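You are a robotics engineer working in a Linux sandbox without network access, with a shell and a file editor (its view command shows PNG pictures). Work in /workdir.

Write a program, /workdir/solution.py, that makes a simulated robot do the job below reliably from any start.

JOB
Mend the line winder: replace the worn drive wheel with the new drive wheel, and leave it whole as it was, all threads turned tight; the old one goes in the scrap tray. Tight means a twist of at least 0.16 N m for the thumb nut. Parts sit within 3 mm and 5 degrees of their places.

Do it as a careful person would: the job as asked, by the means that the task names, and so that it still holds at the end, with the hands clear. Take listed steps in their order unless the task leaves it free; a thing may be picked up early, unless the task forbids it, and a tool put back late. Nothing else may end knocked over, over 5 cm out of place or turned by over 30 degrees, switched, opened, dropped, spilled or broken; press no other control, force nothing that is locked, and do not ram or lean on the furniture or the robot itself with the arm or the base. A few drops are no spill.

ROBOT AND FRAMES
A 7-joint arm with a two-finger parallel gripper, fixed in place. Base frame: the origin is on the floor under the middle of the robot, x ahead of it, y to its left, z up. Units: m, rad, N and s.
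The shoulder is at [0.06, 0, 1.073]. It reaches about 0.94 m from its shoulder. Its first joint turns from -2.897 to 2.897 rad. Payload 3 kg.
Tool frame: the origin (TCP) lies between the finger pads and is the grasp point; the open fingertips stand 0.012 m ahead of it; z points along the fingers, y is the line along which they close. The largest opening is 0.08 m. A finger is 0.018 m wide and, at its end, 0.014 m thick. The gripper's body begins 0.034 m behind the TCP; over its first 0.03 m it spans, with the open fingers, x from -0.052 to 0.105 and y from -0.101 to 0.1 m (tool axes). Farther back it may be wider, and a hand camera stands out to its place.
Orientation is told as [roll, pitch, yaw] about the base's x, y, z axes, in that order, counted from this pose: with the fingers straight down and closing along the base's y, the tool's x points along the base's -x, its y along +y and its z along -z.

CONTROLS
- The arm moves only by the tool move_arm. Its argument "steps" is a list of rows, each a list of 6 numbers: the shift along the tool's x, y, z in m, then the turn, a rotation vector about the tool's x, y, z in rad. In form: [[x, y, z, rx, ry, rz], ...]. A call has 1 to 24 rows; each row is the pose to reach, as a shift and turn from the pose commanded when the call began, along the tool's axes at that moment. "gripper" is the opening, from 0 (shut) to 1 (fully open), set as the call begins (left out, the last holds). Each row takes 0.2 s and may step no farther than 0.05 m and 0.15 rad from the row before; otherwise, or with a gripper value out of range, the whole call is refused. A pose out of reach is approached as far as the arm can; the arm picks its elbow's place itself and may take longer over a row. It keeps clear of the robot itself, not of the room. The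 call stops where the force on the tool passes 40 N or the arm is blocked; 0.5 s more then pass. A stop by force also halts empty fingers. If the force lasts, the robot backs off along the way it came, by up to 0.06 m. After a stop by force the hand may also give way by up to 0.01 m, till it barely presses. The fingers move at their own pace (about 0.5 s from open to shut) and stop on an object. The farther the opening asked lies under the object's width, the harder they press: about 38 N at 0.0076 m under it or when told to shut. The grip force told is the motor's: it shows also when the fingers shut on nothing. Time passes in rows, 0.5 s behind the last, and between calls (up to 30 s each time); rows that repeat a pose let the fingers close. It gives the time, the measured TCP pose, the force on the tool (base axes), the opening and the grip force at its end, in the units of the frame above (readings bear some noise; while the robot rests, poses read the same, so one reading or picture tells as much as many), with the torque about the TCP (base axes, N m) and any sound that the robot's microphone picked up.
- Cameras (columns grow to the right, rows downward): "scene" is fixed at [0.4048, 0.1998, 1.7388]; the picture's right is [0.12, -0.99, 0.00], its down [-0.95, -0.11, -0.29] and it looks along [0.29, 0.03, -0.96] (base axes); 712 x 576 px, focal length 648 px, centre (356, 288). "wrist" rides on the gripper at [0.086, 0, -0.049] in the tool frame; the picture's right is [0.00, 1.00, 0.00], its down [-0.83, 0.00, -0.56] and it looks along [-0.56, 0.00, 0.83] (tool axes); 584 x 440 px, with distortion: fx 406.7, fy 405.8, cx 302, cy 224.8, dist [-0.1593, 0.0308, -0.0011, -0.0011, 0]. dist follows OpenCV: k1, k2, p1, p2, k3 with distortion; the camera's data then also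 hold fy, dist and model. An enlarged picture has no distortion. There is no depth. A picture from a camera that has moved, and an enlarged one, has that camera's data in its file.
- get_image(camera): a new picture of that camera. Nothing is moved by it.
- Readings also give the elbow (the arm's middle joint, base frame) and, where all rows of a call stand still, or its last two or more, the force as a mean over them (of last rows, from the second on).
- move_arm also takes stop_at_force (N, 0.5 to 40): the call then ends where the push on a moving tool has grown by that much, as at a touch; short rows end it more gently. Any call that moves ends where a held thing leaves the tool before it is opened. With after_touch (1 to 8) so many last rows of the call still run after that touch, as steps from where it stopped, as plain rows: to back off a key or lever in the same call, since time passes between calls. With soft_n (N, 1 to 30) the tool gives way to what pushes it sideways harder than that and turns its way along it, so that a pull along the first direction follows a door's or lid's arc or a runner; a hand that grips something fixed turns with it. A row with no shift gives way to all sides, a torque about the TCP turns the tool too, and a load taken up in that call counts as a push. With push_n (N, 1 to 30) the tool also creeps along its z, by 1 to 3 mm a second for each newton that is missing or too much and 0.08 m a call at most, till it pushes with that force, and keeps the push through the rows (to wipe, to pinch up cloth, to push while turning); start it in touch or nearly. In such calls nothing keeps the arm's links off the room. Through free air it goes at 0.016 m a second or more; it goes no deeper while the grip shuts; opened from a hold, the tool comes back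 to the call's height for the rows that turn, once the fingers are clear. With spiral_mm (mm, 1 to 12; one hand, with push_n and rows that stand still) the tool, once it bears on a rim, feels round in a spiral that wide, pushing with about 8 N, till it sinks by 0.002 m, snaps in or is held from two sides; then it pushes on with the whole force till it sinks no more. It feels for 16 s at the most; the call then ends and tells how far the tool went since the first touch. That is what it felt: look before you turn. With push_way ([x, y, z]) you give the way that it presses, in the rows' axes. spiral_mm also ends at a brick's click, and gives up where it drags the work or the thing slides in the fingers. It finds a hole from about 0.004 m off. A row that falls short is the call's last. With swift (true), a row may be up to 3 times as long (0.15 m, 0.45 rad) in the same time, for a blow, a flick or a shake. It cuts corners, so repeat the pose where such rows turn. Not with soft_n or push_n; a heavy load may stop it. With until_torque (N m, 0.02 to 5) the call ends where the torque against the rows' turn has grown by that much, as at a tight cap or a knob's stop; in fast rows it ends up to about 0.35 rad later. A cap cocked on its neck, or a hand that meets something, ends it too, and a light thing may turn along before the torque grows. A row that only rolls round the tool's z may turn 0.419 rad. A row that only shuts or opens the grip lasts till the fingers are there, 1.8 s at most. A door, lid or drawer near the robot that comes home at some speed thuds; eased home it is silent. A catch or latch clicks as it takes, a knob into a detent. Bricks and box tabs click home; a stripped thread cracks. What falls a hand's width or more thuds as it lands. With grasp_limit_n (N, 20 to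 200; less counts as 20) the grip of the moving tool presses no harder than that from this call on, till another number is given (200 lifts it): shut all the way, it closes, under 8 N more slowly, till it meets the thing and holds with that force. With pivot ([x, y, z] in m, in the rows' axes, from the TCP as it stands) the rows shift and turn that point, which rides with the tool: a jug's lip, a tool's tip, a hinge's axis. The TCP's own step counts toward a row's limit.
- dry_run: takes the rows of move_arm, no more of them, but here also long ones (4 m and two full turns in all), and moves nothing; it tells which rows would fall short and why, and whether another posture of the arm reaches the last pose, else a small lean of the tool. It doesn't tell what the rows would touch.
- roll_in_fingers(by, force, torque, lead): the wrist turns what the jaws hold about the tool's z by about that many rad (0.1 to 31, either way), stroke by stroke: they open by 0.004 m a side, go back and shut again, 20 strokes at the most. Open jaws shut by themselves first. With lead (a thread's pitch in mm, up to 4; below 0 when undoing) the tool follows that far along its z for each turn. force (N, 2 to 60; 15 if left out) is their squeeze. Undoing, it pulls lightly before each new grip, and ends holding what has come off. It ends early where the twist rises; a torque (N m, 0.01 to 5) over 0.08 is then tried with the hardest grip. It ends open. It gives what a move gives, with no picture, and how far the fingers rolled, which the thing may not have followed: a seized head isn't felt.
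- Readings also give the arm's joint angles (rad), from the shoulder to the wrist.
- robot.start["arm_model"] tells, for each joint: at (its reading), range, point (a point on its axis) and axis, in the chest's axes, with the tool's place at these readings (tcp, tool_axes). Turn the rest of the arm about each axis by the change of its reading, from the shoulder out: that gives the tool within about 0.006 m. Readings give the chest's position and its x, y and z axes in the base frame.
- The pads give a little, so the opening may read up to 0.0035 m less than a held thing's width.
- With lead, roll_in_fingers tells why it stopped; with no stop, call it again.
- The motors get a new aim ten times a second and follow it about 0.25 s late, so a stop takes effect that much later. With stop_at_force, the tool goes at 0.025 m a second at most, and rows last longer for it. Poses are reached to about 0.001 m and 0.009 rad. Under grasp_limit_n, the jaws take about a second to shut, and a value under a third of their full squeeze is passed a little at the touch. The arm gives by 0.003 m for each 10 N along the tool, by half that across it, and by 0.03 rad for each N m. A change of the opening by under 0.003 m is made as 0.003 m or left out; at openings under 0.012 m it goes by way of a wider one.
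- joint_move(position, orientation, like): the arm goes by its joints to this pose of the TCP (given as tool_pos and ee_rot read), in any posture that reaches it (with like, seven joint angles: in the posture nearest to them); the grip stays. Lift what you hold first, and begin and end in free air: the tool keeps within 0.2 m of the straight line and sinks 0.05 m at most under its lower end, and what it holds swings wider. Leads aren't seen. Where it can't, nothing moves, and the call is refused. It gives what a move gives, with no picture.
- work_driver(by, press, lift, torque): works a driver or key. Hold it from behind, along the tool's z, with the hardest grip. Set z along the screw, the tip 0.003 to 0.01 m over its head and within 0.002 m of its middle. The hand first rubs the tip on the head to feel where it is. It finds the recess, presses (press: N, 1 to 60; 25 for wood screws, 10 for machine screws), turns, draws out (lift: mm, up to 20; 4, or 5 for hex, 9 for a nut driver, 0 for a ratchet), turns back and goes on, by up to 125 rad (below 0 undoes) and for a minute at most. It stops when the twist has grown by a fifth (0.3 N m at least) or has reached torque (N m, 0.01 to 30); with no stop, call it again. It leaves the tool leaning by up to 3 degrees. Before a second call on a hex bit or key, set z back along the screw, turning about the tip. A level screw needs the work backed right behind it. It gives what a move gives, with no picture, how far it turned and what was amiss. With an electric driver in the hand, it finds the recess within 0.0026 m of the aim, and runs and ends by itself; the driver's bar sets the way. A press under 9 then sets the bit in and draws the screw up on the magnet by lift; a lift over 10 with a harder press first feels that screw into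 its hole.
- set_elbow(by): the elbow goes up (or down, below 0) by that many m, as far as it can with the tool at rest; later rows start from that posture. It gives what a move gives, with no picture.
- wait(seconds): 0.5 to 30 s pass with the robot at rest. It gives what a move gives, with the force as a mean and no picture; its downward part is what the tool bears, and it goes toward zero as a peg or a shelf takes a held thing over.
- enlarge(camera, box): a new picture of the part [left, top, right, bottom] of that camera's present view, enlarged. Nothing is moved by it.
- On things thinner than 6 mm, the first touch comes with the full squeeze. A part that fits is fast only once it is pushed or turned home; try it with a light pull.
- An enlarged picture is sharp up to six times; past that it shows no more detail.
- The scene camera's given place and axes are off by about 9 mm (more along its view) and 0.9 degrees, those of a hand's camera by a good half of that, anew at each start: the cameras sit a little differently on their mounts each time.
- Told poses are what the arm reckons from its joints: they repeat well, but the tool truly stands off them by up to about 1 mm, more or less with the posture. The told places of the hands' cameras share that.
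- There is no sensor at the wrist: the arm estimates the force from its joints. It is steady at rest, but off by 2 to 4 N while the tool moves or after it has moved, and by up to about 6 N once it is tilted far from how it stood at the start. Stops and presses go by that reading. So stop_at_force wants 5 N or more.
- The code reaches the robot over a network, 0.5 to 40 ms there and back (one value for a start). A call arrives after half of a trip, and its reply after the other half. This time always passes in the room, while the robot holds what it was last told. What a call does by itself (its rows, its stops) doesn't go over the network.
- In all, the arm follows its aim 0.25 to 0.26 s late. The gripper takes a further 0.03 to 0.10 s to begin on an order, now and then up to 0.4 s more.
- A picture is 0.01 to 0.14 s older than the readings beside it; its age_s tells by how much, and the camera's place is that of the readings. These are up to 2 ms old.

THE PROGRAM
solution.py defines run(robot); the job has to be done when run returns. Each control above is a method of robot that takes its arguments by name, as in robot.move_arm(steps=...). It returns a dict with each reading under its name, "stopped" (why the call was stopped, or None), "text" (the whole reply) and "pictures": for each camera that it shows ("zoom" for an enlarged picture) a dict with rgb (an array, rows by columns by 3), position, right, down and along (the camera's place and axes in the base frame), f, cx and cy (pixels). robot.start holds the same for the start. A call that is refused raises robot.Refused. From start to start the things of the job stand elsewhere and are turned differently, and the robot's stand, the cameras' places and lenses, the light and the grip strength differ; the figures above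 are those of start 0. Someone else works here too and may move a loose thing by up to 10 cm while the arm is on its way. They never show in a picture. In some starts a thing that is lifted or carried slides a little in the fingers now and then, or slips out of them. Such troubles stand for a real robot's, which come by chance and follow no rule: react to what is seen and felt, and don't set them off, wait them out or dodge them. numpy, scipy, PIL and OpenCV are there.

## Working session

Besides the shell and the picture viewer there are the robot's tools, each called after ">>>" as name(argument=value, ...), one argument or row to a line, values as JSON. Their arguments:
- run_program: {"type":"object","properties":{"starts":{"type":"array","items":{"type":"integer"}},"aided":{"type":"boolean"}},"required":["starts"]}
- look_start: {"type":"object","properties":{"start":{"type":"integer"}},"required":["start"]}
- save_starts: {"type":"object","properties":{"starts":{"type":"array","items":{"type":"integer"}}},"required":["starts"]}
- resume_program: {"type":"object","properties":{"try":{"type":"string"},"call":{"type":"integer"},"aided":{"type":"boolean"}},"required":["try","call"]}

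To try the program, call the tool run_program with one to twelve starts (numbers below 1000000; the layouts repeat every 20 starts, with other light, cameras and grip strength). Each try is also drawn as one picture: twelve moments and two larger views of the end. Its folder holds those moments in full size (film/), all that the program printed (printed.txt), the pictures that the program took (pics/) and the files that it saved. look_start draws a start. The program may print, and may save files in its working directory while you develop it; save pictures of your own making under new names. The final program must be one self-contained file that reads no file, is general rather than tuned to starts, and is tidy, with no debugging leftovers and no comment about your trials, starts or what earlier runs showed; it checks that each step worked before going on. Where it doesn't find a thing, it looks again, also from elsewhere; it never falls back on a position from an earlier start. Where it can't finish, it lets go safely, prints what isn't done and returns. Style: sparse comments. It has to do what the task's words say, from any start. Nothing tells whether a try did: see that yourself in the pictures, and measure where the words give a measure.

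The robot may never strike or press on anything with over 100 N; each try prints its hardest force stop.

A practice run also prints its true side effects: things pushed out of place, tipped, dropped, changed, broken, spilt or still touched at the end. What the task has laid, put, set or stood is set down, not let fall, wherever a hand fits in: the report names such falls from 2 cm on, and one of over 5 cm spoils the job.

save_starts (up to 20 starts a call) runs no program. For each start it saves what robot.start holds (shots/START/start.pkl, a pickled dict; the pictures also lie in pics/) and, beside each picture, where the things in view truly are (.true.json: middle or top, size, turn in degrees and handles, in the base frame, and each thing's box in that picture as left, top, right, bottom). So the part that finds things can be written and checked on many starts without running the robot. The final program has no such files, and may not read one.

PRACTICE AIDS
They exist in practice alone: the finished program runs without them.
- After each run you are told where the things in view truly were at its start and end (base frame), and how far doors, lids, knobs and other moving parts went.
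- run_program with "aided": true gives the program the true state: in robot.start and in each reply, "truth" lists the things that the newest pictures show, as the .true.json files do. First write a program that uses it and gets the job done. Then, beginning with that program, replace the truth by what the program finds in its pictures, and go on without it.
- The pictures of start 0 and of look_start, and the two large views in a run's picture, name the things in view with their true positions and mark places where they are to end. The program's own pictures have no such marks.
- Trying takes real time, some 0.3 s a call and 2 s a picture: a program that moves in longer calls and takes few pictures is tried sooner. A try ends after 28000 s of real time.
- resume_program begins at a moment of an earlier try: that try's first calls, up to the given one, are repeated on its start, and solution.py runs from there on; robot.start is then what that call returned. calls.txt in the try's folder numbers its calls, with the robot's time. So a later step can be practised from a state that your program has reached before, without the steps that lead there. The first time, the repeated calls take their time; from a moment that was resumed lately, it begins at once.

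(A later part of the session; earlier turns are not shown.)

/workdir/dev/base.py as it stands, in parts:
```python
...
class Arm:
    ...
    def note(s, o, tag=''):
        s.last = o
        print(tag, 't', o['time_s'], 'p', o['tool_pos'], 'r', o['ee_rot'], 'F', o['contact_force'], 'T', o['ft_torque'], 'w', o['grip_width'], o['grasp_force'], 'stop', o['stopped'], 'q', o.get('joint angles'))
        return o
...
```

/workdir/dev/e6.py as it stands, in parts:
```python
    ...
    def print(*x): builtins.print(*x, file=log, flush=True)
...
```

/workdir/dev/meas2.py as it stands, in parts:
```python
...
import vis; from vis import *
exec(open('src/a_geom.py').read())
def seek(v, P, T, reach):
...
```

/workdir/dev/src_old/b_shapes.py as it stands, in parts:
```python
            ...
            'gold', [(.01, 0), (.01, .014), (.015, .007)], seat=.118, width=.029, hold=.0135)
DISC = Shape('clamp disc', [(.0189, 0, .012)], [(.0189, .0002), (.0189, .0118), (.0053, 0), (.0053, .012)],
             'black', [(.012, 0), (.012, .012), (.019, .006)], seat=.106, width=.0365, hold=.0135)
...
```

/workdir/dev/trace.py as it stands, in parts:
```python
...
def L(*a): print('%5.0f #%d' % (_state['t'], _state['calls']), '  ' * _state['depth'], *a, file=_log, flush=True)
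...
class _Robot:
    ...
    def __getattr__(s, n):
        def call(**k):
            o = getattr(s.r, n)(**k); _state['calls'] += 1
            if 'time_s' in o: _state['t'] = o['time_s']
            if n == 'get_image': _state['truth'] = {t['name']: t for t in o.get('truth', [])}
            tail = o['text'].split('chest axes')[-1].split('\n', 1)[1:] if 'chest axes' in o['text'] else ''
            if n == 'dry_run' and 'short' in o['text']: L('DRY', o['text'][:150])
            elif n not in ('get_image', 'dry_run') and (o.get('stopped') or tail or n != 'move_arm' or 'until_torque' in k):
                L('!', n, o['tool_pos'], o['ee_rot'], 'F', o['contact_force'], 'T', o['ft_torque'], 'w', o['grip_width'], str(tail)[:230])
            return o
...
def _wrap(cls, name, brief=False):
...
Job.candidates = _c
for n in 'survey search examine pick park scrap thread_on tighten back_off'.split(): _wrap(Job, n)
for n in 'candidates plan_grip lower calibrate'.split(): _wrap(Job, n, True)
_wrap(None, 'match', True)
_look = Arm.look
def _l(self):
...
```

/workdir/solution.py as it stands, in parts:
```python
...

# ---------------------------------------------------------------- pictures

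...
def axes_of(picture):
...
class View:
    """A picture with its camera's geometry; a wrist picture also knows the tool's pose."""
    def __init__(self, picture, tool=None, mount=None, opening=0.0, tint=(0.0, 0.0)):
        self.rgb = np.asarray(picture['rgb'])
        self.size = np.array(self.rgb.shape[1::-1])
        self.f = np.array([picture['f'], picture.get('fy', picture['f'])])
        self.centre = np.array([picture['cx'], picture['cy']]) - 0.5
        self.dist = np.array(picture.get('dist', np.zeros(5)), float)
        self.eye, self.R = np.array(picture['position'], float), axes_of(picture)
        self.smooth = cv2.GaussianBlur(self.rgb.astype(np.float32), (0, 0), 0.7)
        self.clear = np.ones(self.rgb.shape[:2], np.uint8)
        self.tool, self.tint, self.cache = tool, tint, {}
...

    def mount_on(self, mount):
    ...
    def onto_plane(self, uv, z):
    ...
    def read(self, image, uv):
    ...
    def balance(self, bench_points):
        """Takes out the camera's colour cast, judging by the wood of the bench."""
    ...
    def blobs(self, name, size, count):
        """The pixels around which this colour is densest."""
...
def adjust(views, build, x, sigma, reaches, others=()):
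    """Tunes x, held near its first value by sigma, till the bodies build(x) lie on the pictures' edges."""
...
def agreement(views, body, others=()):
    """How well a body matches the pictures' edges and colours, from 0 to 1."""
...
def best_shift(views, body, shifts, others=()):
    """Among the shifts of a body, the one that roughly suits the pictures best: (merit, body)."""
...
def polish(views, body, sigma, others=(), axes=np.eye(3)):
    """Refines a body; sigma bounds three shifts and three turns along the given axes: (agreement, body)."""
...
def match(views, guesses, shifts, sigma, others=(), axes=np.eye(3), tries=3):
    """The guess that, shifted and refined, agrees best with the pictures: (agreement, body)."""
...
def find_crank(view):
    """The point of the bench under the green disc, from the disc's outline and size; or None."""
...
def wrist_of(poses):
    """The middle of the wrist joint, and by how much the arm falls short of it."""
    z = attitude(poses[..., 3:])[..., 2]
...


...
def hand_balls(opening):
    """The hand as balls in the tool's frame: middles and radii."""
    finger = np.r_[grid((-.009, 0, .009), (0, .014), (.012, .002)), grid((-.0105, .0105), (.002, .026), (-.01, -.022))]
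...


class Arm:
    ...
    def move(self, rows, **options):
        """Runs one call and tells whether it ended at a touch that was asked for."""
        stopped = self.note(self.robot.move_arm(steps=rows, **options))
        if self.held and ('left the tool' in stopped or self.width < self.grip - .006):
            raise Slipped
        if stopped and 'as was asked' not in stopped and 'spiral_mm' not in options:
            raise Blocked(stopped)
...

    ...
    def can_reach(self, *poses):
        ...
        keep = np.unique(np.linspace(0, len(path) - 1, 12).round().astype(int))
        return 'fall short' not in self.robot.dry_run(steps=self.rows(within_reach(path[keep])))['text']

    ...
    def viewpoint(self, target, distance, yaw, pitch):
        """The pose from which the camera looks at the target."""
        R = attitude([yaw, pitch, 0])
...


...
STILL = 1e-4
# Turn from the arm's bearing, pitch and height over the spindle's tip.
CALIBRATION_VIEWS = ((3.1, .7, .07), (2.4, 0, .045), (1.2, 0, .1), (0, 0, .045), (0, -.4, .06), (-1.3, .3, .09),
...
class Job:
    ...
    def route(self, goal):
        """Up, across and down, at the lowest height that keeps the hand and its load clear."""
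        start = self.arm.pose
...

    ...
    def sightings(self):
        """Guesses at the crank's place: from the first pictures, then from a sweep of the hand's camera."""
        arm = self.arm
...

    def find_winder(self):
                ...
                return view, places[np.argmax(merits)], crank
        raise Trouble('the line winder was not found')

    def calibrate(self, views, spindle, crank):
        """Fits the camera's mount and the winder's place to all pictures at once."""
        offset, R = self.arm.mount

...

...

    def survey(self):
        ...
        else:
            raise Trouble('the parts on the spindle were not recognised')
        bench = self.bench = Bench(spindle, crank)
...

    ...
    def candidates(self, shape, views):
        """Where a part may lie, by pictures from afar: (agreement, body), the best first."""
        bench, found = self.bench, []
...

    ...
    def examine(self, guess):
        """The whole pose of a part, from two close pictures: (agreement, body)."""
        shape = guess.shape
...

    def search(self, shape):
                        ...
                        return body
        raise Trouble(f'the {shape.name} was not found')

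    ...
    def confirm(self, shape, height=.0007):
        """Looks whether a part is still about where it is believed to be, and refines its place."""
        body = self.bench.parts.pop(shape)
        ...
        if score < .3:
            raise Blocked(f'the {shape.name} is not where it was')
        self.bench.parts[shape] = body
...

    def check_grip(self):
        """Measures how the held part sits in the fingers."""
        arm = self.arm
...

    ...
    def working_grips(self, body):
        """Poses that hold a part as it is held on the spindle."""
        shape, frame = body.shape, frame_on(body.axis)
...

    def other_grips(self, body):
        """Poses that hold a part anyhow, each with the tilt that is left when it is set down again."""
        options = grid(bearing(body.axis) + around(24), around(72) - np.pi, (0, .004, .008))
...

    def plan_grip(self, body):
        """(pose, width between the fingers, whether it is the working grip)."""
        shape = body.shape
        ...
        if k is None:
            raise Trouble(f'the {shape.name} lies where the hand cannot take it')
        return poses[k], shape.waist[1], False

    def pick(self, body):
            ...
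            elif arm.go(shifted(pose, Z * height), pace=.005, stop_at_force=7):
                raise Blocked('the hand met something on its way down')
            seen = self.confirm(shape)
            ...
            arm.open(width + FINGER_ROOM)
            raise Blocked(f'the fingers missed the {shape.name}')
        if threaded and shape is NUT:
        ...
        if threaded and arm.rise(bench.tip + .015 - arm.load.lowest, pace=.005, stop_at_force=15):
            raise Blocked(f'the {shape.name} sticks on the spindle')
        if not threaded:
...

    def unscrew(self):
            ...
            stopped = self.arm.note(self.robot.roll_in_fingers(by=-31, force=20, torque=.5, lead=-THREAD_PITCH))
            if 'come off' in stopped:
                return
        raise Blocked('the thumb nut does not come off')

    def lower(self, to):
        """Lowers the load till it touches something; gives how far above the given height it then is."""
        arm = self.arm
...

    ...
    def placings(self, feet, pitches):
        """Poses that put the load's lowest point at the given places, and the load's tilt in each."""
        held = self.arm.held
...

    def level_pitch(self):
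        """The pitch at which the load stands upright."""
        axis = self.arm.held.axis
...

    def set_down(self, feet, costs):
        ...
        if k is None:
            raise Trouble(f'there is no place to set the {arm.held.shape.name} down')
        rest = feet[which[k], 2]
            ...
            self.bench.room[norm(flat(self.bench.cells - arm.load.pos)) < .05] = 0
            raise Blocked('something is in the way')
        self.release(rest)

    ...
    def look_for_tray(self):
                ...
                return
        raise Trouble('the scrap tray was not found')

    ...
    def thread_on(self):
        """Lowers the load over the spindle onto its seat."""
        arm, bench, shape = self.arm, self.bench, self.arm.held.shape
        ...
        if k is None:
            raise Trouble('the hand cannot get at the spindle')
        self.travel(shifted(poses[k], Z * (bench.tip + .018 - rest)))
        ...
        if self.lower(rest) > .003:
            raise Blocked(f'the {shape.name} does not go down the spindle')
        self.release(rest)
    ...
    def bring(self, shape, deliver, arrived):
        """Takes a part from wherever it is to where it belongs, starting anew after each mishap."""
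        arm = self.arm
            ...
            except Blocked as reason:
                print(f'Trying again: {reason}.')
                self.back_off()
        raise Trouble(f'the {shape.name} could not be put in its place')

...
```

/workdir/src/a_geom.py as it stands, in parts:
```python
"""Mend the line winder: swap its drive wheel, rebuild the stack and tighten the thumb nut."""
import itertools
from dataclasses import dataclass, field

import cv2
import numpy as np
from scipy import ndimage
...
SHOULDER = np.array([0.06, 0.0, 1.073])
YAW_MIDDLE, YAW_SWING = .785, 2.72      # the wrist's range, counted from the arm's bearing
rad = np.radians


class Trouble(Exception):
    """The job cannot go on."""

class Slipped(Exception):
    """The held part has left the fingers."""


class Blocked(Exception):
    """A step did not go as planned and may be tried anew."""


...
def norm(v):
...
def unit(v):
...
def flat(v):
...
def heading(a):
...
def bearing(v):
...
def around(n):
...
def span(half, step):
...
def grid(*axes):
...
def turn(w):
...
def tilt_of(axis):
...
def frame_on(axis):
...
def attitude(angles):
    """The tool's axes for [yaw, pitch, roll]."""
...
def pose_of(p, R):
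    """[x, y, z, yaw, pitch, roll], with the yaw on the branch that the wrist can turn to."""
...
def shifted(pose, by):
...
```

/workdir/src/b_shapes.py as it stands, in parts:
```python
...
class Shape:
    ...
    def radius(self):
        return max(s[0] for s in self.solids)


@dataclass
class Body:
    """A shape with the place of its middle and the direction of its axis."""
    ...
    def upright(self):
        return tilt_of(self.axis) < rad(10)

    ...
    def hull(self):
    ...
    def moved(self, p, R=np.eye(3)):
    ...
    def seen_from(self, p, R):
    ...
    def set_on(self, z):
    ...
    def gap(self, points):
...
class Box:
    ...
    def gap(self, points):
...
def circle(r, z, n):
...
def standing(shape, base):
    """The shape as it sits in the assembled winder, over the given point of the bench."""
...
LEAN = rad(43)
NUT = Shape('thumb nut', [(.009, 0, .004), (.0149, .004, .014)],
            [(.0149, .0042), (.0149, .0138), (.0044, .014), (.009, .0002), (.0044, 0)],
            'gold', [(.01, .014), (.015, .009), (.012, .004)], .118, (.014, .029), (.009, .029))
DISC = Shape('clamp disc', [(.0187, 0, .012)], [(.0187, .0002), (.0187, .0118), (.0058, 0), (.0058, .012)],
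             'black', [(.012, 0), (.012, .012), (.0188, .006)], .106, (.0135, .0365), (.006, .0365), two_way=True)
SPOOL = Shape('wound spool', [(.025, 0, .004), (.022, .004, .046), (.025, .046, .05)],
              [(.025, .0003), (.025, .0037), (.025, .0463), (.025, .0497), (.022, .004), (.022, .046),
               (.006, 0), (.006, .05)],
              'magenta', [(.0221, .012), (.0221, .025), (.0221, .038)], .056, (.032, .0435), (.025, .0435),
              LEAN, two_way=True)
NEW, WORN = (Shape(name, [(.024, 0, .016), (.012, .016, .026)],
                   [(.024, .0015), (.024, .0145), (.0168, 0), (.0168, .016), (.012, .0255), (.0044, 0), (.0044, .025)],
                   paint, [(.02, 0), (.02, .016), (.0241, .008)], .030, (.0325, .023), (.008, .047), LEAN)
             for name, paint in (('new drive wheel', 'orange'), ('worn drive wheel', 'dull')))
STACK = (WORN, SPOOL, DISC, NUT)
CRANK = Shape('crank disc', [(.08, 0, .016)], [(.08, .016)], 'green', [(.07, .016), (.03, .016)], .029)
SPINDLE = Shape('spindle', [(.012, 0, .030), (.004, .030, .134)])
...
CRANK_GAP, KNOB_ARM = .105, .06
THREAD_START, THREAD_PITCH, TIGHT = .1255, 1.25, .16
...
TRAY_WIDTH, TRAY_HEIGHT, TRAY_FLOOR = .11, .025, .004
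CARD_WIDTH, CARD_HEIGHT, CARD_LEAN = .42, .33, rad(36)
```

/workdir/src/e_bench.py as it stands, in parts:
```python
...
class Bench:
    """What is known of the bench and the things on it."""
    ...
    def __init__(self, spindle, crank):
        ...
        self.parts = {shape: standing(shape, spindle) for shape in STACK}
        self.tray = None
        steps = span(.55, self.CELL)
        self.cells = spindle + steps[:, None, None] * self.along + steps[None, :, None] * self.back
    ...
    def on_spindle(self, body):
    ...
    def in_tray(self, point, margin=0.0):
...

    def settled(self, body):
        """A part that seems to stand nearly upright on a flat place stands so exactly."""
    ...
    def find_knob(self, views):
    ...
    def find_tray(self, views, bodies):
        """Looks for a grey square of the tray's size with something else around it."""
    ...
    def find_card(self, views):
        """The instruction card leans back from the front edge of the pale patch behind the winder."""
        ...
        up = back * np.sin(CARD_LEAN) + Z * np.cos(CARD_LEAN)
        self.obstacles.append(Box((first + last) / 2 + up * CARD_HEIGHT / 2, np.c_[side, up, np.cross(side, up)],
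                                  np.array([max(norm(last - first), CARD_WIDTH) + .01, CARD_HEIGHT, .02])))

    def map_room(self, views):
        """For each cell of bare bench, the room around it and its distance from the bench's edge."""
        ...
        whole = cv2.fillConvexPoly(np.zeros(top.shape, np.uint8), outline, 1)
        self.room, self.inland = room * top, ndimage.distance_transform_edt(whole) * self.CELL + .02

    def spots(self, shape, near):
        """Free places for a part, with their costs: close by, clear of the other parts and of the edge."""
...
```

```bash
cd /workdir; rm -rf dev/src_old; cp -r src dev/src_old; python3 - <<'E'
import re
def sub(f, a, b, n=1):
    s = open(f).read(); assert s.count(a) >= 1, (f, a); open(f, 'w').write(s.replace(a, b) if n == 0 else s.replace(a, b, n))
f='src/a_geom.py'
sub(f, "import itertools\nfrom dataclasses import dataclass, field\n", "import itertools\nimport warnings\nfrom contextlib import suppress\nfrom dataclasses import dataclass, field\n")
sub(f, "rad = np.radians\n", "rad = np.radians\nwarnings.filterwarnings('ignore', 'Gimbal lock')\n")
sub(f, '''class Slipped(Exception):
    """The held part has left the fingers."""


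class Blocked(Exception):
    """A step did not go as planned and may be tried anew."""
''', '''class Mishap(Trouble):
    """A step did not go as planned and may be tried anew."""
''')
f='src/b_shapes.py'
sub(f, '''        return max(s[0] for s in self.solids)
''', '''        return max(s[0] for s in self.solids)

    def tilt(self, axis):
        return tilt_of(abs(axis) if self.two_way else axis)
''')
sub(f, "return tilt_of(self.axis) < rad(10)", "return self.shape.tilt(self.axis) < rad(10)")
sub(f, """[(.009, 0, .004), (.0149, .004, .014)],
            [(.0149, .0042), (.0149, .0138), (.0044, .014), (.009, .0002), (.0044, 0)],""", """[(.0118, 0, .004), (.0149, .004, .014)],
            [(.0149, .0042), (.0148, .0135), (.0044, .014), (.0118, .0002), (.0044, 0)],""")
sub(f, "[(.0187, 0, .012)], [(.0187, .0002), (.0187, .0118),", "[(.0189, 0, .012)], [(.0189, .0002), (.0189, .0118),")
sub(f, """              [(.025, .0003), (.025, .0037), (.025, .0463), (.025, .0497), (.022, .004), (.022, .046),
               (.006, 0), (.006, .05)],""", """              [(.025, .0003), (.025, .0497), (.022, .004), (.022, .046), (.006, 0), (.006, .05)],""")
sub(f, "(.024, .0145)", "(.024, .014)")
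sub(f, "(.0325, .023)", "(.031, .023)")
E
cat > src/d_arm.py <<'E'


# ---------------------------------------------------------------- the arm

def wrist_of(poses):
    """The middle of the wrist joint, and by how much the arm falls short of it."""
    z = attitude(poses[..., 3:])[..., 2]
    flange = poses[..., :3] - .207 * z
    home = SHOULDER - flange
    wrist = flange + .088 * unit(home - (home * z).sum(-1, keepdims=True) * z)
    return wrist, norm(wrist - SHOULDER) - .711


def within_reach(poses):
    poses = np.array(poses)
    for _ in range(3):
        poses[..., :3] -= unit(flat(poses[..., :3] - SHOULDER)) * np.maximum(wrist_of(poses)[1], 0)[..., None]
    return poses


def off_middle(poses):
    return abs(poses[..., 3] - bearing(poses[..., :3] - SHOULDER) - YAW_MIDDLE)


def path_through(poses, pace):
    legs = []
    for a, b in zip(poses, poses[1:]):
        n = int(max(norm(b[:3] - a[:3]) / pace, abs(b[3:] - a[3:]).sum() / .11)) + 1
        legs.append(a + (b - a) * np.arange(1, n + 1)[:, None] / n)
    return within_reach(np.concatenate(legs))


def hand_balls(opening):
    """The hand as balls in the tool's frame: middles and radii."""
    finger = np.r_[grid((-.009, 0, .009), (0, .014), (.012, .002)), grid((-.0105, .0105), (.002, .026), (-.01, -.022))]
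    finger = finger + Y * opening / 2
    camera = np.array([.091, 0, -.068])
    corners = np.r_[finger, finger * [1, -1, 1],
                    camera + grid(*[(-.021, 0, .021)] * 3) @ [[-.56, 0, .83], [0, 1, 0], [-.83, 0, -.56]],
                    grid((-.019, .019), span(.102, .017), [-.034]), grid((-.03, .03), (-.1, .1), (-.06, -.1)),
                    grid((-.056, -.04), (-.017, 0, .017), (-.043, -.063, -.082))]
    groups = [(corners, 0), (camera[None], .021), (np.linspace([.03, 0, -.1], [.08, 0, -.075], 5), .012),
              (grid([0], span(.085, .0085), [-.053]), .019), (grid([0], span(.075, .015), [-.076]), .031),
              (grid([-.04], [0], (-.058, -.068)), .016), (grid([0], (-.07, -.045), [-.128]), .034),
              (grid([0], (.063, .078, .093), [-.112]), .013), (grid([0], [0], (-.13, -.17, -.21, -.26)), .055)]
    return np.concatenate([g for g, _ in groups]), np.concatenate([np.full(len(g), r) for g, r in groups])


class Arm:
    def __init__(self, robot):
        self.robot, self.held, self.grip, self.tint = robot, None, 0.0, np.zeros(2)
        self.note(robot.start)
        camera = robot.start['pictures']['wrist']
        self.mount = self.R.T @ (camera['position'] - self.p), self.R.T @ axes_of(camera)

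    def note(self, reply):
        self.p, self.R = np.array(reply['tool_pos']), attitude(reply['ee_rot'][::-1])
        self.pose, self.width, self.joints = pose_of(self.p, self.R), reply['grip_width'], reply['joint angles']
        return reply['stopped'] or ''

    def call(self, control, **arguments):
        """Runs a control and tells why it stopped."""
        try:
            return self.note(control(**arguments))
        except self.robot.Refused as reason:
            raise Mishap(f'a move was refused ({reason})') from None

    @property
    def load(self):
        return self.held.moved(self.p, self.R)

    def rows(self, path):
        """The rows for a path; their turns may grow beyond half a circle."""
        q = Rotation.from_matrix(self.R.T @ attitude(path[:, 3:])).as_quat()
        q *= np.cumprod(np.sign((q * np.r_[[[0, 0, 0, 1]], q[:-1]]).sum(1)))[:, None]
        turns = unit(q[:, :3]) * 2 * np.arctan2(norm(q[:, :3]), q[:, 3])[:, None]
        return np.c_[(path[:, :3] - self.p) @ self.R, turns].tolist()

    def move(self, rows, **options):
        """Runs one call and tells whether it ended at a touch that was asked for."""
        stopped = self.call(self.robot.move_arm, steps=rows, **options)
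        if self.held and ('left the tool' in stopped or self.width < self.grip - .006):
            name, self.held = self.held.shape.name, None
            raise Mishap(f'the {name} slipped from the fingers')
        if stopped and 'as was asked' not in stopped and 'spiral_mm' not in options:
            raise Mishap(f'the arm {stopped}')
        return bool(stopped)

    def go(self, *poses, pace=.03, **options):
        path = path_through([self.pose, *poses], pace)
        for part in np.array_split(path, (len(path) + 23) // 24):
            if self.move(self.rows(part), **options):
                return True
            if norm(part[-1, :3] - self.p) > .015 or np.trace(self.R.T @ attitude(part[-1, 3:])) < 2.99:
                raise Mishap('the arm fell short')
        return False

    def settle(self, pose):
        for _ in range(2):
            if norm(pose[:3] - self.p) > .0003:
                self.move(self.rows(np.array([pose, pose])))

    def rise(self, by, **options):
        return self.go(shifted(self.pose, Z * by), **options)

    def feel(self, goal, pace, force=6):
        """Moves till a touch. The force reading is unsteady, so only a touch that repeats counts."""
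        left = np.inf
        while self.go(goal, pace=pace, stop_at_force=force):
            before, left = left, norm(goal[:3] - self.p)
            if left > before - .0015:
                return True
        return False

    def can_reach(self, *poses):
        path = path_through([self.pose, *poses], .05)
        keep = np.unique(np.linspace(0, len(path) - 1, 24).round().astype(int))
        with suppress(self.robot.Refused):
            return 'fall short' not in self.robot.dry_run(steps=self.rows(path[keep]))['text']

    def open(self, width):
        self.held = None
        self.move([[0] * 6] * 2, gripper=float(min(width / .08, 1)))

    def shut(self):
        self.move([[0] * 6] * 3, gripper=0)
        self.grip = self.width

    def look(self):
        picture = self.robot.get_image(camera='wrist')['pictures']['wrist']
        return View(picture, (self.p, self.R), self.mount, self.width, self.tint)

    def glance(self, *poses):
        """A picture from the last pose, or from as far as the arm gets."""
        with suppress(Mishap):
            self.go(*poses)
        return self.look()

    def viewpoint(self, target, distance, yaw, pitch):
        """The pose from which the camera looks at the target."""
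        R = attitude([yaw, pitch, 0])
        return within_reach(pose_of(target - R @ (self.mount[0] + distance * self.mount[1][:, 2]), R))
E
python3 - <<'E'
def sub(f, a, b):
    s = open(f).read(); assert s.count(a) == 1, (f, a); open(f, 'w').write(s.replace(a, b))
f='/workdir/src/e_bench.py'
sub(f, "        self.tray = None\n", "        self.tray = self.card = None\n")
sub(f, '''        self.obstacles.append(Box((first + last) / 2 + up * CARD_HEIGHT / 2, np.c_[side, up, np.cross(side, up)],
                                  np.array([max(norm(last - first), CARD_WIDTH) + .01, CARD_HEIGHT, .02])))
''', '''        self.card = Box((first + last) / 2 + up * CARD_HEIGHT / 2, np.c_[side, up, np.cross(side, up)],
                        np.array([max(norm(last - first), CARD_WIDTH) + .01, CARD_HEIGHT, .02]))
        self.obstacles.append(self.card)
''')
sub(f, '''        self.room, self.inland = room * top, ndimage.distance_transform_edt(whole) * self.CELL + .02
''', '''        self.room, self.inland = room * top, ndimage.distance_transform_edt(whole) * self.CELL + .02
        self.front = (self.cells[top] @ self.back).min() - .04
''')
sub(f, '''    def settled(self, body):''', '''    def shows_top(self, eye, point):
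        """Whether the line of sight to a point ends on the bench rather than on the floor or the card."""
        return point @ self.back > self.front and not (self.card and self.card.gap(np.linspace(eye, point, 40)).min() < 0)

    def settled(self, body):''')
E
cat > src/f_job.py <<'E'


# ---------------------------------------------------------------- the job

FINGER_ROOM, MARGIN = .022, .012
STILL = 1e-4
# Turn from the arm's bearing, pitch and height over the spindle's tip.
CALIBRATION_VIEWS = ((3.1, .7, .07), (2.4, 0, .045), (1.2, 0, .1), (0, 0, .045), (0, -.4, .06), (-1.3, .3, .09),
                     (-1.3, 0, .045))


class Job:
    def __init__(self, robot):
        self.robot, self.arm, self.bench = robot, Arm(robot), None
        self.last_seen, self.bad_poses = {}, []
        self.handy, self.tight = True, False

    # ------------------------------------------------------------ moving among the things

    def gaps(self, poses, opening, load=None):
        points, radii = hand_balls(opening)
        if load:
            points, radii = np.r_[points, load.hull], np.r_[radii, np.zeros(len(load.hull))]
        points = poses[:, None, :3] + points @ attitude(poses[:, 3:]).transpose(0, 2, 1)
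        return self.bench.gaps(np.concatenate([points, wrist_of(poses)[0][:, None]], 1), np.r_[radii, .07])

    def route(self, goal):
        """Up, across and down, at the lowest height that keeps the hand and its load clear."""
        arm = self.arm
        stops = [arm.pose, goal]
        if abs(goal[3] - arm.pose[3]) > .5:     # swinging round while leaning would flip the wrist
            stops[1:1] = [pose * [1, 1, 1, 1, 0, 0] for pose in stops]
        for z in max(arm.p[2], goal[2], self.bench.level + (0 if arm.held else .09)) + np.arange(0, .25, .0125):
            way = [shifted(pose, Z * (z - pose[2])) for pose in stops]
            if self.gaps(path_through(way, .012), arm.width, arm.held).min() > MARGIN:
                break
        return *way, goal

    def travel(self, goal):
        self.arm.go(*self.route(goal), pace=.02 if self.arm.held else .03)

    def choose(self, poses, costs, opening, least):
        """The index of the cheapest pose that the arm reaches from above with the least gap given, or None."""
        short = wrist_of(poses)[1]
        costs = costs + 2 * np.maximum(short + .015, 0) + .05 * np.maximum(off_middle(poses) - 2.4, 0)
        costs += .004 * abs(poses[:, 3] - self.arm.pose[3])
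        for bad in self.bad_poses:
            costs += .2 * (norm(flat(poses[:, :3] - bad[:3])) < .03) * (abs(poses[:, 3] - bad[3]) < .3)
        fit = np.flatnonzero((short < .001) & (off_middle(poses) < YAW_SWING))
        fit = fit[costs[fit].argsort()]
        for batch in np.array_split(fit, len(fit) // 150 + 1) if len(fit) else ():
            gaps = np.min([self.gaps(shifted(poses[batch], Z * lift), opening) for lift in (0, .015, .035, .06)], 0)
            ranks = (costs[batch] + 200 * (np.maximum(.02 - gaps, 0) ** 2).sum(1)).argsort()
            for k in batch[ranks][gaps[ranks].min(1) > least][:6]:
                if self.arm.can_reach(*self.route(shifted(poses[k], Z * .06)), poses[k]):
                    return k
        return None

    def view_of(self, target, distance, pitch):
        options = grid(distance + np.array([0, .05, .12]), around(18))
        poses = np.array([self.arm.viewpoint(target, d, yaw, pitch) for d, yaw in options])
        k = self.choose(poses, options[:, 0], self.arm.width, MARGIN)
        return self.arm.look() if k is None else self.arm.glance(*self.route(poses[k]))

    def back_off(self):
        """Lifts the hand out from among the things and sets a flipped wrist right."""
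        arm, bench = self.arm, self.bench
        bottom = min(arm.p[2] - .015, arm.load.lowest if arm.held else np.inf)
        height = bench.tip + .015 if norm(flat(arm.p - bench.spindle)) < .06 else bench.ground(arm.p) + .04
        with suppress(Mishap):
            arm.feel(shifted(arm.pose, Z * max(height - bottom, .01)), .008, 20)
        if abs(arm.joints[4]) > 2.2:
            side = bearing(arm.p - SHOULDER)
            place = flat(SHOULDER) + .5 * heading(side) + Z * (bench.level + .4)
            with suppress(Mishap):
                arm.go(shifted(arm.pose, Z * (place[2] - arm.p[2])), np.r_[place, arm.pose[3:]])
            with suppress(Mishap):
                arm.call(self.robot.joint_move, position=place.tolist(), orientation=[0, 0, side],
                         like=[side, 0, 0, 2, 0, 1.2, 0])

    # ------------------------------------------------------------ the survey

    def overview(self, target):
        arm = self.arm
        pose = arm.viewpoint(target, .38, bearing(target - SHOULDER) + np.pi, rad(27))
        return arm.glance(shifted(pose, Z * max(arm.p[2] - pose[2], 0)), pose)

    def sightings(self):
        """Guesses at the crank's place: from the first pictures, then from a sweep of the hand's camera."""
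        arm = self.arm
        for picture in self.robot.start['pictures'].values():
            yield find_crank(View(picture))
        height, ahead = arm.p[2] + .05, bearing(arm.p - SHOULDER)
        for side in ahead + np.array([0, .6, 1.2, -.6, -1.2]):
            yield find_crank(arm.glance(pose_of(flat(SHOULDER) + .5 * heading(side) + Z * height, attitude([side, 0, 0]))))
            yield find_crank(View(self.robot.get_image(camera='scene')['pictures']['scene']))

    def find_winder(self):
        for guess in self.sightings():
            view = None if guess is None else self.overview(guess)
            crank = view and find_crank(view)
            if crank is None:
                continue
            self.arm.tint = view.balance(crank + np.concatenate([circle(r, 0, 60)[0] for r in (.12, .14, .16)]))
            places = crank + CRANK_GAP * heading(around(180))
            merits = [sum(best_shift([view], standing(shape, p), np.zeros((1, 3)))[0] for shape in (SPOOL, NUT))
                      for p in places]
            if max(merits) > 1:
                return view, places[np.argmax(merits)], crank
        raise Trouble('the line winder was not found')

    def calibrate(self, views, spindle, crank):
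        """Fits the camera's mount and the winder's place to all pictures at once."""
        offset, R = self.arm.mount

        def build(x):
            self.arm.mount = offset + x[:3], R @ turn(x[3:6])
            for view in views:
                view.mount_on(self.arm.mount)
            return [standing(shape, x[6:9]) for shape in STACK[1:]] + [standing(CRANK, np.r_[x[9:], x[8]])]

        x = adjust(views, build, np.r_[np.zeros(6), spindle, crank[:2]], [.005] * 3 + [.01] * 8,
                   (30, 22, 16, 12, 8, 5, 3, 2))
        bodies = build(x)
        good = min(agreement(views, body, [b for b in bodies if b is not body]) for body in bodies) > .3
        return good, x[6:9], np.r_[x[9:], x[8]]

    def survey(self):
        view, spindle, crank = self.find_winder()
        along = unit(crank - spindle)
        views = [view, self.overview(spindle + .3 * along), self.overview(spindle - .15 * along)]
        for twist in (0, .25):
            for side, pitch, height in CALIBRATION_VIEWS:
                R = attitude([bearing(spindle - SHOULDER) + side + twist, pitch, 0])
                views.append(self.arm.glance(pose_of(spindle + Z * (SPINDLE.height + height), R)))
            good, spindle, crank = self.calibrate(views, spindle, crank)
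            if good:
                break
        else:
            raise Trouble('the parts on the spindle were not recognised')
        bench = self.bench = Bench(spindle, crank)
        bench.find_knob(views)
        bench.find_tray(views[:3], bench.bodies())
        bench.find_card(views[:4])
        bench.map_room(views[:4])
        self.last_seen[NEW] = spindle - .15 * along
        for score, wheel in self.candidates(NEW, views[:3])[:1]:
            if score > .4 and wheel.upright:
                bench.parts[NEW] = bench.settled(wheel)

    # ------------------------------------------------------------ finding loose things

    def candidates(self, shape, views):
        """Where a part may lie, by pictures from afar: (agreement, body), the best first."""
        bench, found = self.bench, []
        others = bench.bodies(but=shape)
        axes = [Z, *heading(around(12))] + ([] if shape.two_way else [-Z])
        for view in views:
            size = view.f[0] * shape.radius / (view.eye[2] - bench.level)
            seeds = [uv for uv in view.blobs(shape.paint, size, 40)
                     if bench.shows_top(view.eye, view.onto_plane(uv, bench.level + shape.height / 2)[0])]
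            for uv in seeds[:10]:
                ground = bench.ground(view.onto_plane(uv, bench.level + .04)[0])
                place = view.onto_plane(uv, ground + shape.height / 2)[0]
                guesses = [Body(shape, place, axis).set_on(ground) for axis in axes]
                found.append(match([view], guesses, grid(span(.022, .002), span(.022, .002), [0]),
                                   [.003, .003, .004, .1, .1, .1], others, tries=2))
            found.append(match([view], [standing(shape, bench.spindle)], grid([0], [0], np.arange(0, .02, .002)),
                               [.001, .001, .002] + [STILL] * 3, others))
        return sorted((f for f in found if self.plausible(f[1])), key=lambda f: -f[0])

    def plausible(self, body):
        clash = min(thing.gap(body.pos[None])[0] for thing in self.bench.bodies(but=body.shape)) < .003
        return body.lowest > self.bench.level - .006 and (not clash or self.bench.on_spindle(body))

    def examine(self, guess):
        """The whole pose of a part, from two close pictures: (agreement, body)."""
        shape = guess.shape
        views = [self.view_of(guess.pos, .18, pitch) for pitch in (rad(40), 0)]
        tilts = rad([30, 60, 90] if shape.two_way else [30, 60, 90, 120, 150])
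        axes = [Z, -Z, *(heading(a) * np.sin(tilt) + Z * np.cos(tilt) for tilt, a in grid(tilts, around(12)))]
        guesses = [guess] + [Body(shape, guess.pos, axis) for axis in axes]
        shifts = grid(span(.008, .002), span(.008, .002), span(.012, .003))
        others, sigma = self.bench.bodies(but=shape), [.003] * 3 + [.2] * 3
        _, body = match(views, guesses, shifts, sigma, others, tries=6)
        score, body = polish(views, body, sigma, others)
        axis = -body.axis if shape.two_way and body.axis[2] < 0 else body.axis
        return score, self.bench.settled(Body(shape, body.pos, axis))

    def search(self, shape):
        bench, tried = self.bench, []
        hint = flat(self.last_seen[shape]) + Z * bench.level
        for along, back in ((0, 0), (-.2, 0), (.2, 0), (0, .1), (0, -.1), (.4, 0), (-.35, 0), (0, 0)):
            view = self.view_of(hint + along * bench.along + back * bench.back, .33, rad(30))
            for score, guess in self.candidates(shape, [view])[:2]:
                if score > .25 and all(norm(guess.pos - p) > .004 for p in tried):
                    tried.append(guess.pos)
                    score, body = self.examine(guess)
                    if score > .35 and self.plausible(body):
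                        return body
        raise Trouble(f'the {shape.name} was not found')

    def locate(self, shape):
        if shape not in self.bench.parts:
            self.bench.parts[shape] = self.search(shape)
        return self.bench.parts[shape]

    def confirm(self, shape):
        """Looks whether a part is still about where it is believed to be, and refines its place."""
        body = self.bench.parts[shape]
        score, body = match([self.arm.look()], [body], grid(span(.012, .001), span(.012, .001), [0]),
                            [.003, .003, STILL] + [STILL if body.upright else .02] * 3, self.bench.bodies(but=shape))
        if score < .3:
            raise Mishap(f'the {shape.name} is not where it was')
        self.bench.parts[shape] = body
        return body

    def check_grip(self):
        """Measures how the held part sits in the fingers."""
        arm = self.arm
        guesses = [arm.load.moved(Z * slide) for slide in (0, -.003, -.006, -.01, -.014, .003)]
        score, body = match([arm.look()], guesses, grid(span(.004, .001), [0], span(.004, .001)) @ arm.R.T,
                            [.002, .0005, .002, .01, .06, .01], self.bench.bodies(), arm.R)
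        if score > .25:
            arm.held = body.seen_from(arm.p, arm.R)

    def look_for_tray(self):
        bench = self.bench
        hint = bench.spindle + .3 * bench.along if bench.tray is None else bench.tray.pos
        for along in (0, -.12, .12, -.45):
            view = self.view_of(flat(hint) + Z * bench.level + along * bench.along, .33, rad(27))
            if bench.find_tray([view], bench.bodies()):
                return
        raise Trouble('the scrap tray was not found')

    # ------------------------------------------------------------ picking up

    def working_grips(self, body):
        """Poses that hold a part as it is held on the spindle."""
        shape, frame = body.shape, frame_on(body.axis)
        R = frame @ attitude(grid(around(48), [shape.lean], [0]))
        point = body.foot + body.axis * shape.hold[0]
        return pose_of(point - R[..., 2] * (.002 if shape.lean else 0), R)

    def other_grips(self, body):
        """Poses that hold a part anyhow, each with the tilt that is left when it is set down again."""
        options = grid(bearing(body.axis) + around(24), around(72) - np.pi, (0, .004, .008))
        spin, lean, back = options.T
        R = frame_on(body.axis) @ attitude(np.c_[spin, lean, np.zeros(len(spin))])
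        poses = pose_of(body.foot + body.axis * body.shape.waist[0] - R[..., 2] * back[:, None], R)
        if body.shape.two_way:
            lean = (lean + np.pi / 2 - rad(8)) % np.pi - np.pi / 2 + rad(8)
        left = abs(lean - np.clip(lean, rad(-28), rad(45)))
        easy = (abs(poses[:, 4] - rad(8)) < rad(52)) & (abs(poses[:, 5]) < rad(25))
        return poses[easy], (left + .03 * abs(poses[:, 4]) + .1 * abs(poses[:, 5]) + 4 * back)[easy]

    def plan_grip(self, body):
        """(pose, width between the fingers, whether it is the working grip)."""
        shape = body.shape
        poses = self.working_grips(body)
        poses = poses[(abs(poses[:, 4] - shape.lean) < rad(25)) & (abs(poses[:, 5]) < rad(20))]
        if len(poses) and body.axis[2] > 0:
            threaded = shape is NUT and self.bench.on_spindle(body)
            k = self.choose(poses, .02 * off_middle(poses) * threaded, shape.hold[1] + FINGER_ROOM, -.0005)
            if k is not None:
                return poses[k], shape.hold[1], True
        poses, costs = self.other_grips(body)
        k = self.choose(poses, costs, shape.waist[1] + FINGER_ROOM, .001)
        if k is None:
            raise Mishap(f'the {shape.name} lies where the hand cannot take it')
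        return poses[k], shape.waist[1], False

    def approach(self, body, pose):
        """Brings the open fingers down around a part, taking aim twice on the way."""
        arm, bench = self.arm, self.bench
        height = max(.05, bench.tip + .03 - pose[2]) if bench.on_spindle(body) else .06
        self.travel(shifted(pose, Z * height))
        for lower, pace in ((.02, .005), (0, .003)):
            seen = self.confirm(body.shape)
            pose, body = shifted(pose, flat(seen.pos - body.pos)), seen
            arm.settle(shifted(pose, Z * height))
            height = lower
            if arm.feel(shifted(pose, Z * height), pace) and arm.p[2] > pose[2] + .002:
                raise Mishap('the hand met something on its way down')
        return body

    def unscrew(self):
        for _ in range(6):
            if 'come off' in self.arm.call(self.robot.roll_in_fingers, by=-31, force=20, torque=.5, lead=-THREAD_PITCH):
                return Body(NUT, self.arm.p - Z * (NUT.hold[0] - NUT.height / 2))
        raise Mishap('the thumb nut does not come off')

    def pick(self, body):
        arm, bench, shape = self.arm, self.bench, body.shape
        pose, width, self.handy = self.plan_grip(body)
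        threaded = bench.on_spindle(body)
        arm.open(width + FINGER_ROOM)
        body = self.approach(body, pose)
        if threaded and shape is NUT:
            body = self.unscrew()
        arm.shut()
        if abs(arm.grip - width) > .003:
            arm.open(width + FINGER_ROOM)
            raise Mishap(f'the fingers missed the {shape.name}')
        del bench.parts[shape]
        held = body.seen_from(arm.p, arm.R)
        arm.held = Body(shape, held.pos * [1, 0, 1], unit(held.axis * [1, 0, 1]))
        if not threaded:
            arm.rise(.025, pace=.008)
        elif arm.feel(shifted(arm.pose, Z * (bench.tip + .015 - arm.load.lowest)), .005, 15):
            raise Mishap(f'the {shape.name} sticks on the spindle')
        self.check_grip()

    # ------------------------------------------------------------ setting down

    def lower(self, to):
        """Lowers the load till it touches something; gives how far above the given height it then is."""
        arm = self.arm
        free = arm.load.lowest - to - .006
        if not (free > .002 and arm.feel(shifted(arm.pose, -Z * free), .005)):
            arm.feel(shifted(arm.pose, Z * (to - .005 - arm.load.lowest)), .0015, 5)
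        self.check_grip()
        return arm.load.lowest - to

    def release(self, rest):
        arm, bench, body = self.arm, self.bench, self.arm.load
        arm.open(arm.grip + FINGER_ROOM)
        self.last_seen[body.shape] = body.pos
        arm.rise(max(.05, bench.tip + .03 - arm.p[2]) if bench.on_spindle(body) else .05, pace=.012)
        if body.upright:
            bench.parts[body.shape] = Body(body.shape, body.pos).set_on(rest)
            self.confirm(body.shape)

    def placings(self, feet, pitches):
        """Poses that put the load's lowest point at the given places, and the load's tilt in each."""
        held = self.arm.held
        options = grid(np.arange(len(feet)), around(36), pitches)
        which, R = options[:, 0].astype(int), attitude(np.c_[options[:, 1:], np.zeros(len(options))])
        under = flat(R @ held.pos) + Z * (R[:, 2] @ held.hull.T).min(1)[:, None]
        return pose_of(feet[which] - under, R), which, held.shape.tilt(R @ held.axis)

    def level_pitch(self):
        """The pitch at which the load stands upright."""
        axis = self.arm.held.axis
        if self.arm.held.shape.two_way and axis[2] > 0:
            axis = -axis
        return np.arctan2(axis[0], -axis[2])

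    def set_down(self, feet, costs):
        arm = self.arm
        pitch = self.level_pitch()
        pitches = [pitch] if self.handy else np.unique(np.clip(pitch, *rad([[-42, -36, -30, -24], [56, 50, 44, 38]])))
        poses, which, tilts = self.placings(feet, pitches)
        k = self.choose(poses, costs[which] + tilts, arm.grip + FINGER_ROOM, -.002 if self.handy else .002)
        if k is None:
            raise Mishap(f'there is no place to set the {arm.held.shape.name} down')
        rest = feet[which[k], 2]
        self.travel(shifted(poses[k], Z * .03))
        if self.lower(rest) > .004:
            self.bench.room[norm(flat(self.bench.cells - arm.load.pos)) < .05] = 0
            raise Mishap('something is in the way')
        self.release(rest)

    def park(self):
        self.set_down(*self.bench.spots(self.arm.held.shape, self.arm.p if self.handy else self.bench.spindle))

    def scrap(self):
        self.set_down(flat(self.bench.tray.pos)[None] + Z * (self.bench.level + TRAY_FLOOR), np.zeros(1))

    def thread_on(self):
        """Lowers the load over the spindle onto its seat."""
        arm, bench, shape = self.arm, self.bench, self.arm.held.shape
        rest = bench.level + (THREAD_START if shape is NUT else shape.seat)
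        poses, _, _ = self.placings(flat(bench.spindle)[None] + Z * rest, [self.level_pitch()])
        k = self.choose(poses, .02 * off_middle(poses) * (shape is NUT), arm.grip + FINGER_ROOM, -.004)
        if k is None:
            raise Mishap('the hand cannot get at the spindle')
        self.travel(shifted(poses[k], Z * (bench.tip + .018 - rest)))
        self.check_grip()
        R = attitude([poses[k, 3], self.level_pitch(), 0])
        foot = arm.held.pos - arm.held.axis * np.sign((R @ arm.held.axis)[2]) * shape.height / 2
        over = pose_of(flat(bench.spindle) + Z * (bench.tip + .006) - R @ foot, R)
        arm.go(over, pace=.005)
        arm.settle(over)
        entered = shifted(over, Z * (max(rest - .003, bench.tip - .012) - arm.load.lowest))
        if arm.feel(entered, .0015, 5) and arm.load.lowest > bench.tip - .005:
            arm.move([[0] * 6] * 6, push_n=7, spiral_mm=5, push_way=(arm.R.T @ -Z).tolist())
        if self.lower(rest) > .003:
            raise Mishap(f'the {shape.name} does not go down the spindle')
        self.release(rest)

    def fasten(self):
        """Starts the nut on its thread, takes it anew about the spindle's axis and turns it tight."""
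        arm, bench = self.arm, self.bench
        self.thread_on()
        pose = pose_of(bench.spindle + Z * (THREAD_START + NUT.hold[0]), attitude([arm.pose[3], 0, 0]))
        self.travel(shifted(pose, Z * .02))
        arm.feel(pose, .003)
        arm.settle(pose)
        risen = any('rose to the torque' in arm.call(self.robot.roll_in_fingers, by=31, force=15, torque=1.5 * TIGHT,
                                                      lead=THREAD_PITCH) for _ in range(5))
        arm.rise(.05, pace=.012)
        home = standing(NUT, bench.spindle)
        score, nut = self.examine(home)
        if not (risen and score > .35 and norm(nut.pos - home.pos) < .0025):
            raise Mishap('the thumb nut is not tight on its seat')
        bench.parts[NUT], self.tight = nut, True

    # ------------------------------------------------------------ the steps

    def parked(self, body):
        return body.upright and body.lowest < self.bench.level + .003

    def scrapped(self, body):
        self.look_for_tray()
        return self.bench.in_tray(body.pos, .01) and body.lowest < self.bench.level + TRAY_FLOOR + .004

    def seated(self, body):
        return self.bench.on_spindle(body) and body.lowest < self.bench.level + body.shape.seat + .003

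    def bring(self, shape, deliver, arrived):
        """Takes a part from wherever it is to where it belongs, starting anew after each mishap."""
        arm = self.arm
        for _ in range(12):
            place = None
            try:
                if arm.held:
                    self.park()
                body = self.locate(shape)
                if arrived(body):
                    return
                place = body.pos
                self.pick(body)
                place = None
                deliver() if self.handy or shape is WORN else self.park()
            except Mishap as reason:
                print(f'Trying again: {reason}.')
                if 'met something' in str(reason) or str(reason).startswith('the arm'):
                    self.bad_poses.append(arm.pose)
                self.bench.parts.pop(shape, None)
                self.last_seen[shape] = arm.p if place is None else place
                self.back_off()
        raise Trouble(f'the {shape.name} could not be put in its place')

    def steps(self):
        """What is to be done, in its order: (words, action, arguments)."""
        return [('find the winder', self.survey, ()),
                *((f'take the {s.name} off', self.bring, (s, self.park, self.parked)) for s in (NUT, DISC, SPOOL)),
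                ('scrap the worn drive wheel', self.bring, (WORN, self.scrap, self.scrapped)),
                *((f'put the {s.name} on', self.bring, (s, self.thread_on, self.seated)) for s in (NEW, SPOOL, DISC)),
                ('turn the thumb nut tight', self.bring, (NUT, self.fasten, lambda nut: self.tight))]

    def withdraw(self):
        """Sets down whatever is still held and takes the hand away."""
        arm = self.arm
        with suppress(Trouble):
            if arm.held:
                self.park()
        with suppress(Trouble):
            if arm.held:
                rest = self.bench.ground(arm.load.pos)
                self.lower(rest)
                self.release(rest)
        with suppress(Trouble):
            arm.rise(.08, pace=.015)


def run(robot):
    job = Job(robot)
    steps = job.steps()
    try:
        while steps:
            _, action, arguments = steps[0]
            action(*arguments)
            del steps[0]
        print('The line winder is mended.')
    except Trouble as reason:
        print(f'Giving up: {reason}. Not done: {", ".join(words for words, _, _ in steps)}.')
    finally:
        job.withdraw()
E
python3 - <<'E'
s=open('/workdir/dev/trace.py').read()
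s=s.replace("'survey search examine pick park scrap thread_on tighten back_off'","'survey search examine pick park scrap thread_on fasten back_off look_for_tray withdraw'")
s=s.replace("            if n == 'dry_run' and","            if 'joint angles' in o: _state['q'] = o['joint angles']; abs(o['joint angles'][4]) > 1.9 and L('Q5', o['joint angles'])\n            if n == 'dry_run' and")
s=s.replace("_wrap(None, 'match', True)","_wrap(None, 'match', True)\n_wrap(Bench, 'find_tray', True)")
open('/workdir/dev/trace.py','w').write(s)
E
cd /workdir; cat src/*.py dev/trace.py > solution.py; python3 -m pyflakes solution.py 2>&1 | head; python3 -c "exec(open('dev/lib.py').read()); p,r=hand_balls(.05); print(p.shape)"
```

```text
python3.13: No module named pyflakes
(168, 3)
```

```bash
cd /workdir; cat > dev/ed.py <<'E'
def sub(f, a, b):
    f = '/workdir/src/' + f
    s = open(f).read(); assert s.count(a) == 1, (f, s.count(a), a); open(f, 'w').write(s.replace(a, b))
E
python3 - <<'E'
exec(open('/workdir/dev/ed.py').read())
sub('a_geom.py', '''    """A step did not go as planned and may be tried anew."""
''', '''    """A step did not go as planned and may be tried anew."""


class Obstructed(Mishap):
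    """The hand did not get to its pose."""
''')
sub('d_arm.py', "raise Mishap(f'the arm {stopped}')", "raise Obstructed(stopped)")
sub('d_arm.py', "raise Mishap('the arm fell short')", "raise Obstructed('the arm fell short')")
sub('f_job.py', "raise Mishap('the hand met something on its way down')", "raise Obstructed('the hand met something on its way down')")
sub('f_job.py', '''        arm = self.arm
        for _ in range(12):
            place = None
            try:''', '''        arm, parts = self.arm, self.bench.parts
        for _ in range(12):
            try:''')
sub('f_job.py', '''                place = body.pos
                self.pick(body)
                place = None
''', '''                self.pick(body)
''')
sub('f_job.py', '''                if 'met something' in str(reason) or str(reason).startswith('the arm'):
                    self.bad_poses.append(arm.pose)
                self.bench.parts.pop(shape, None)
                self.last_seen[shape] = arm.p if place is None else place
''', '''                if isinstance(reason, Obstructed):
                    self.bad_poses.append(arm.pose)
                self.last_seen[shape] = parts.pop(shape).pos if shape in parts else arm.p
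''')
E
cat src/*.py dev/trace.py > solution.py; python3 -c "import ast;ast.parse(open('solution.py').read())"
```

```text
(no output)
```

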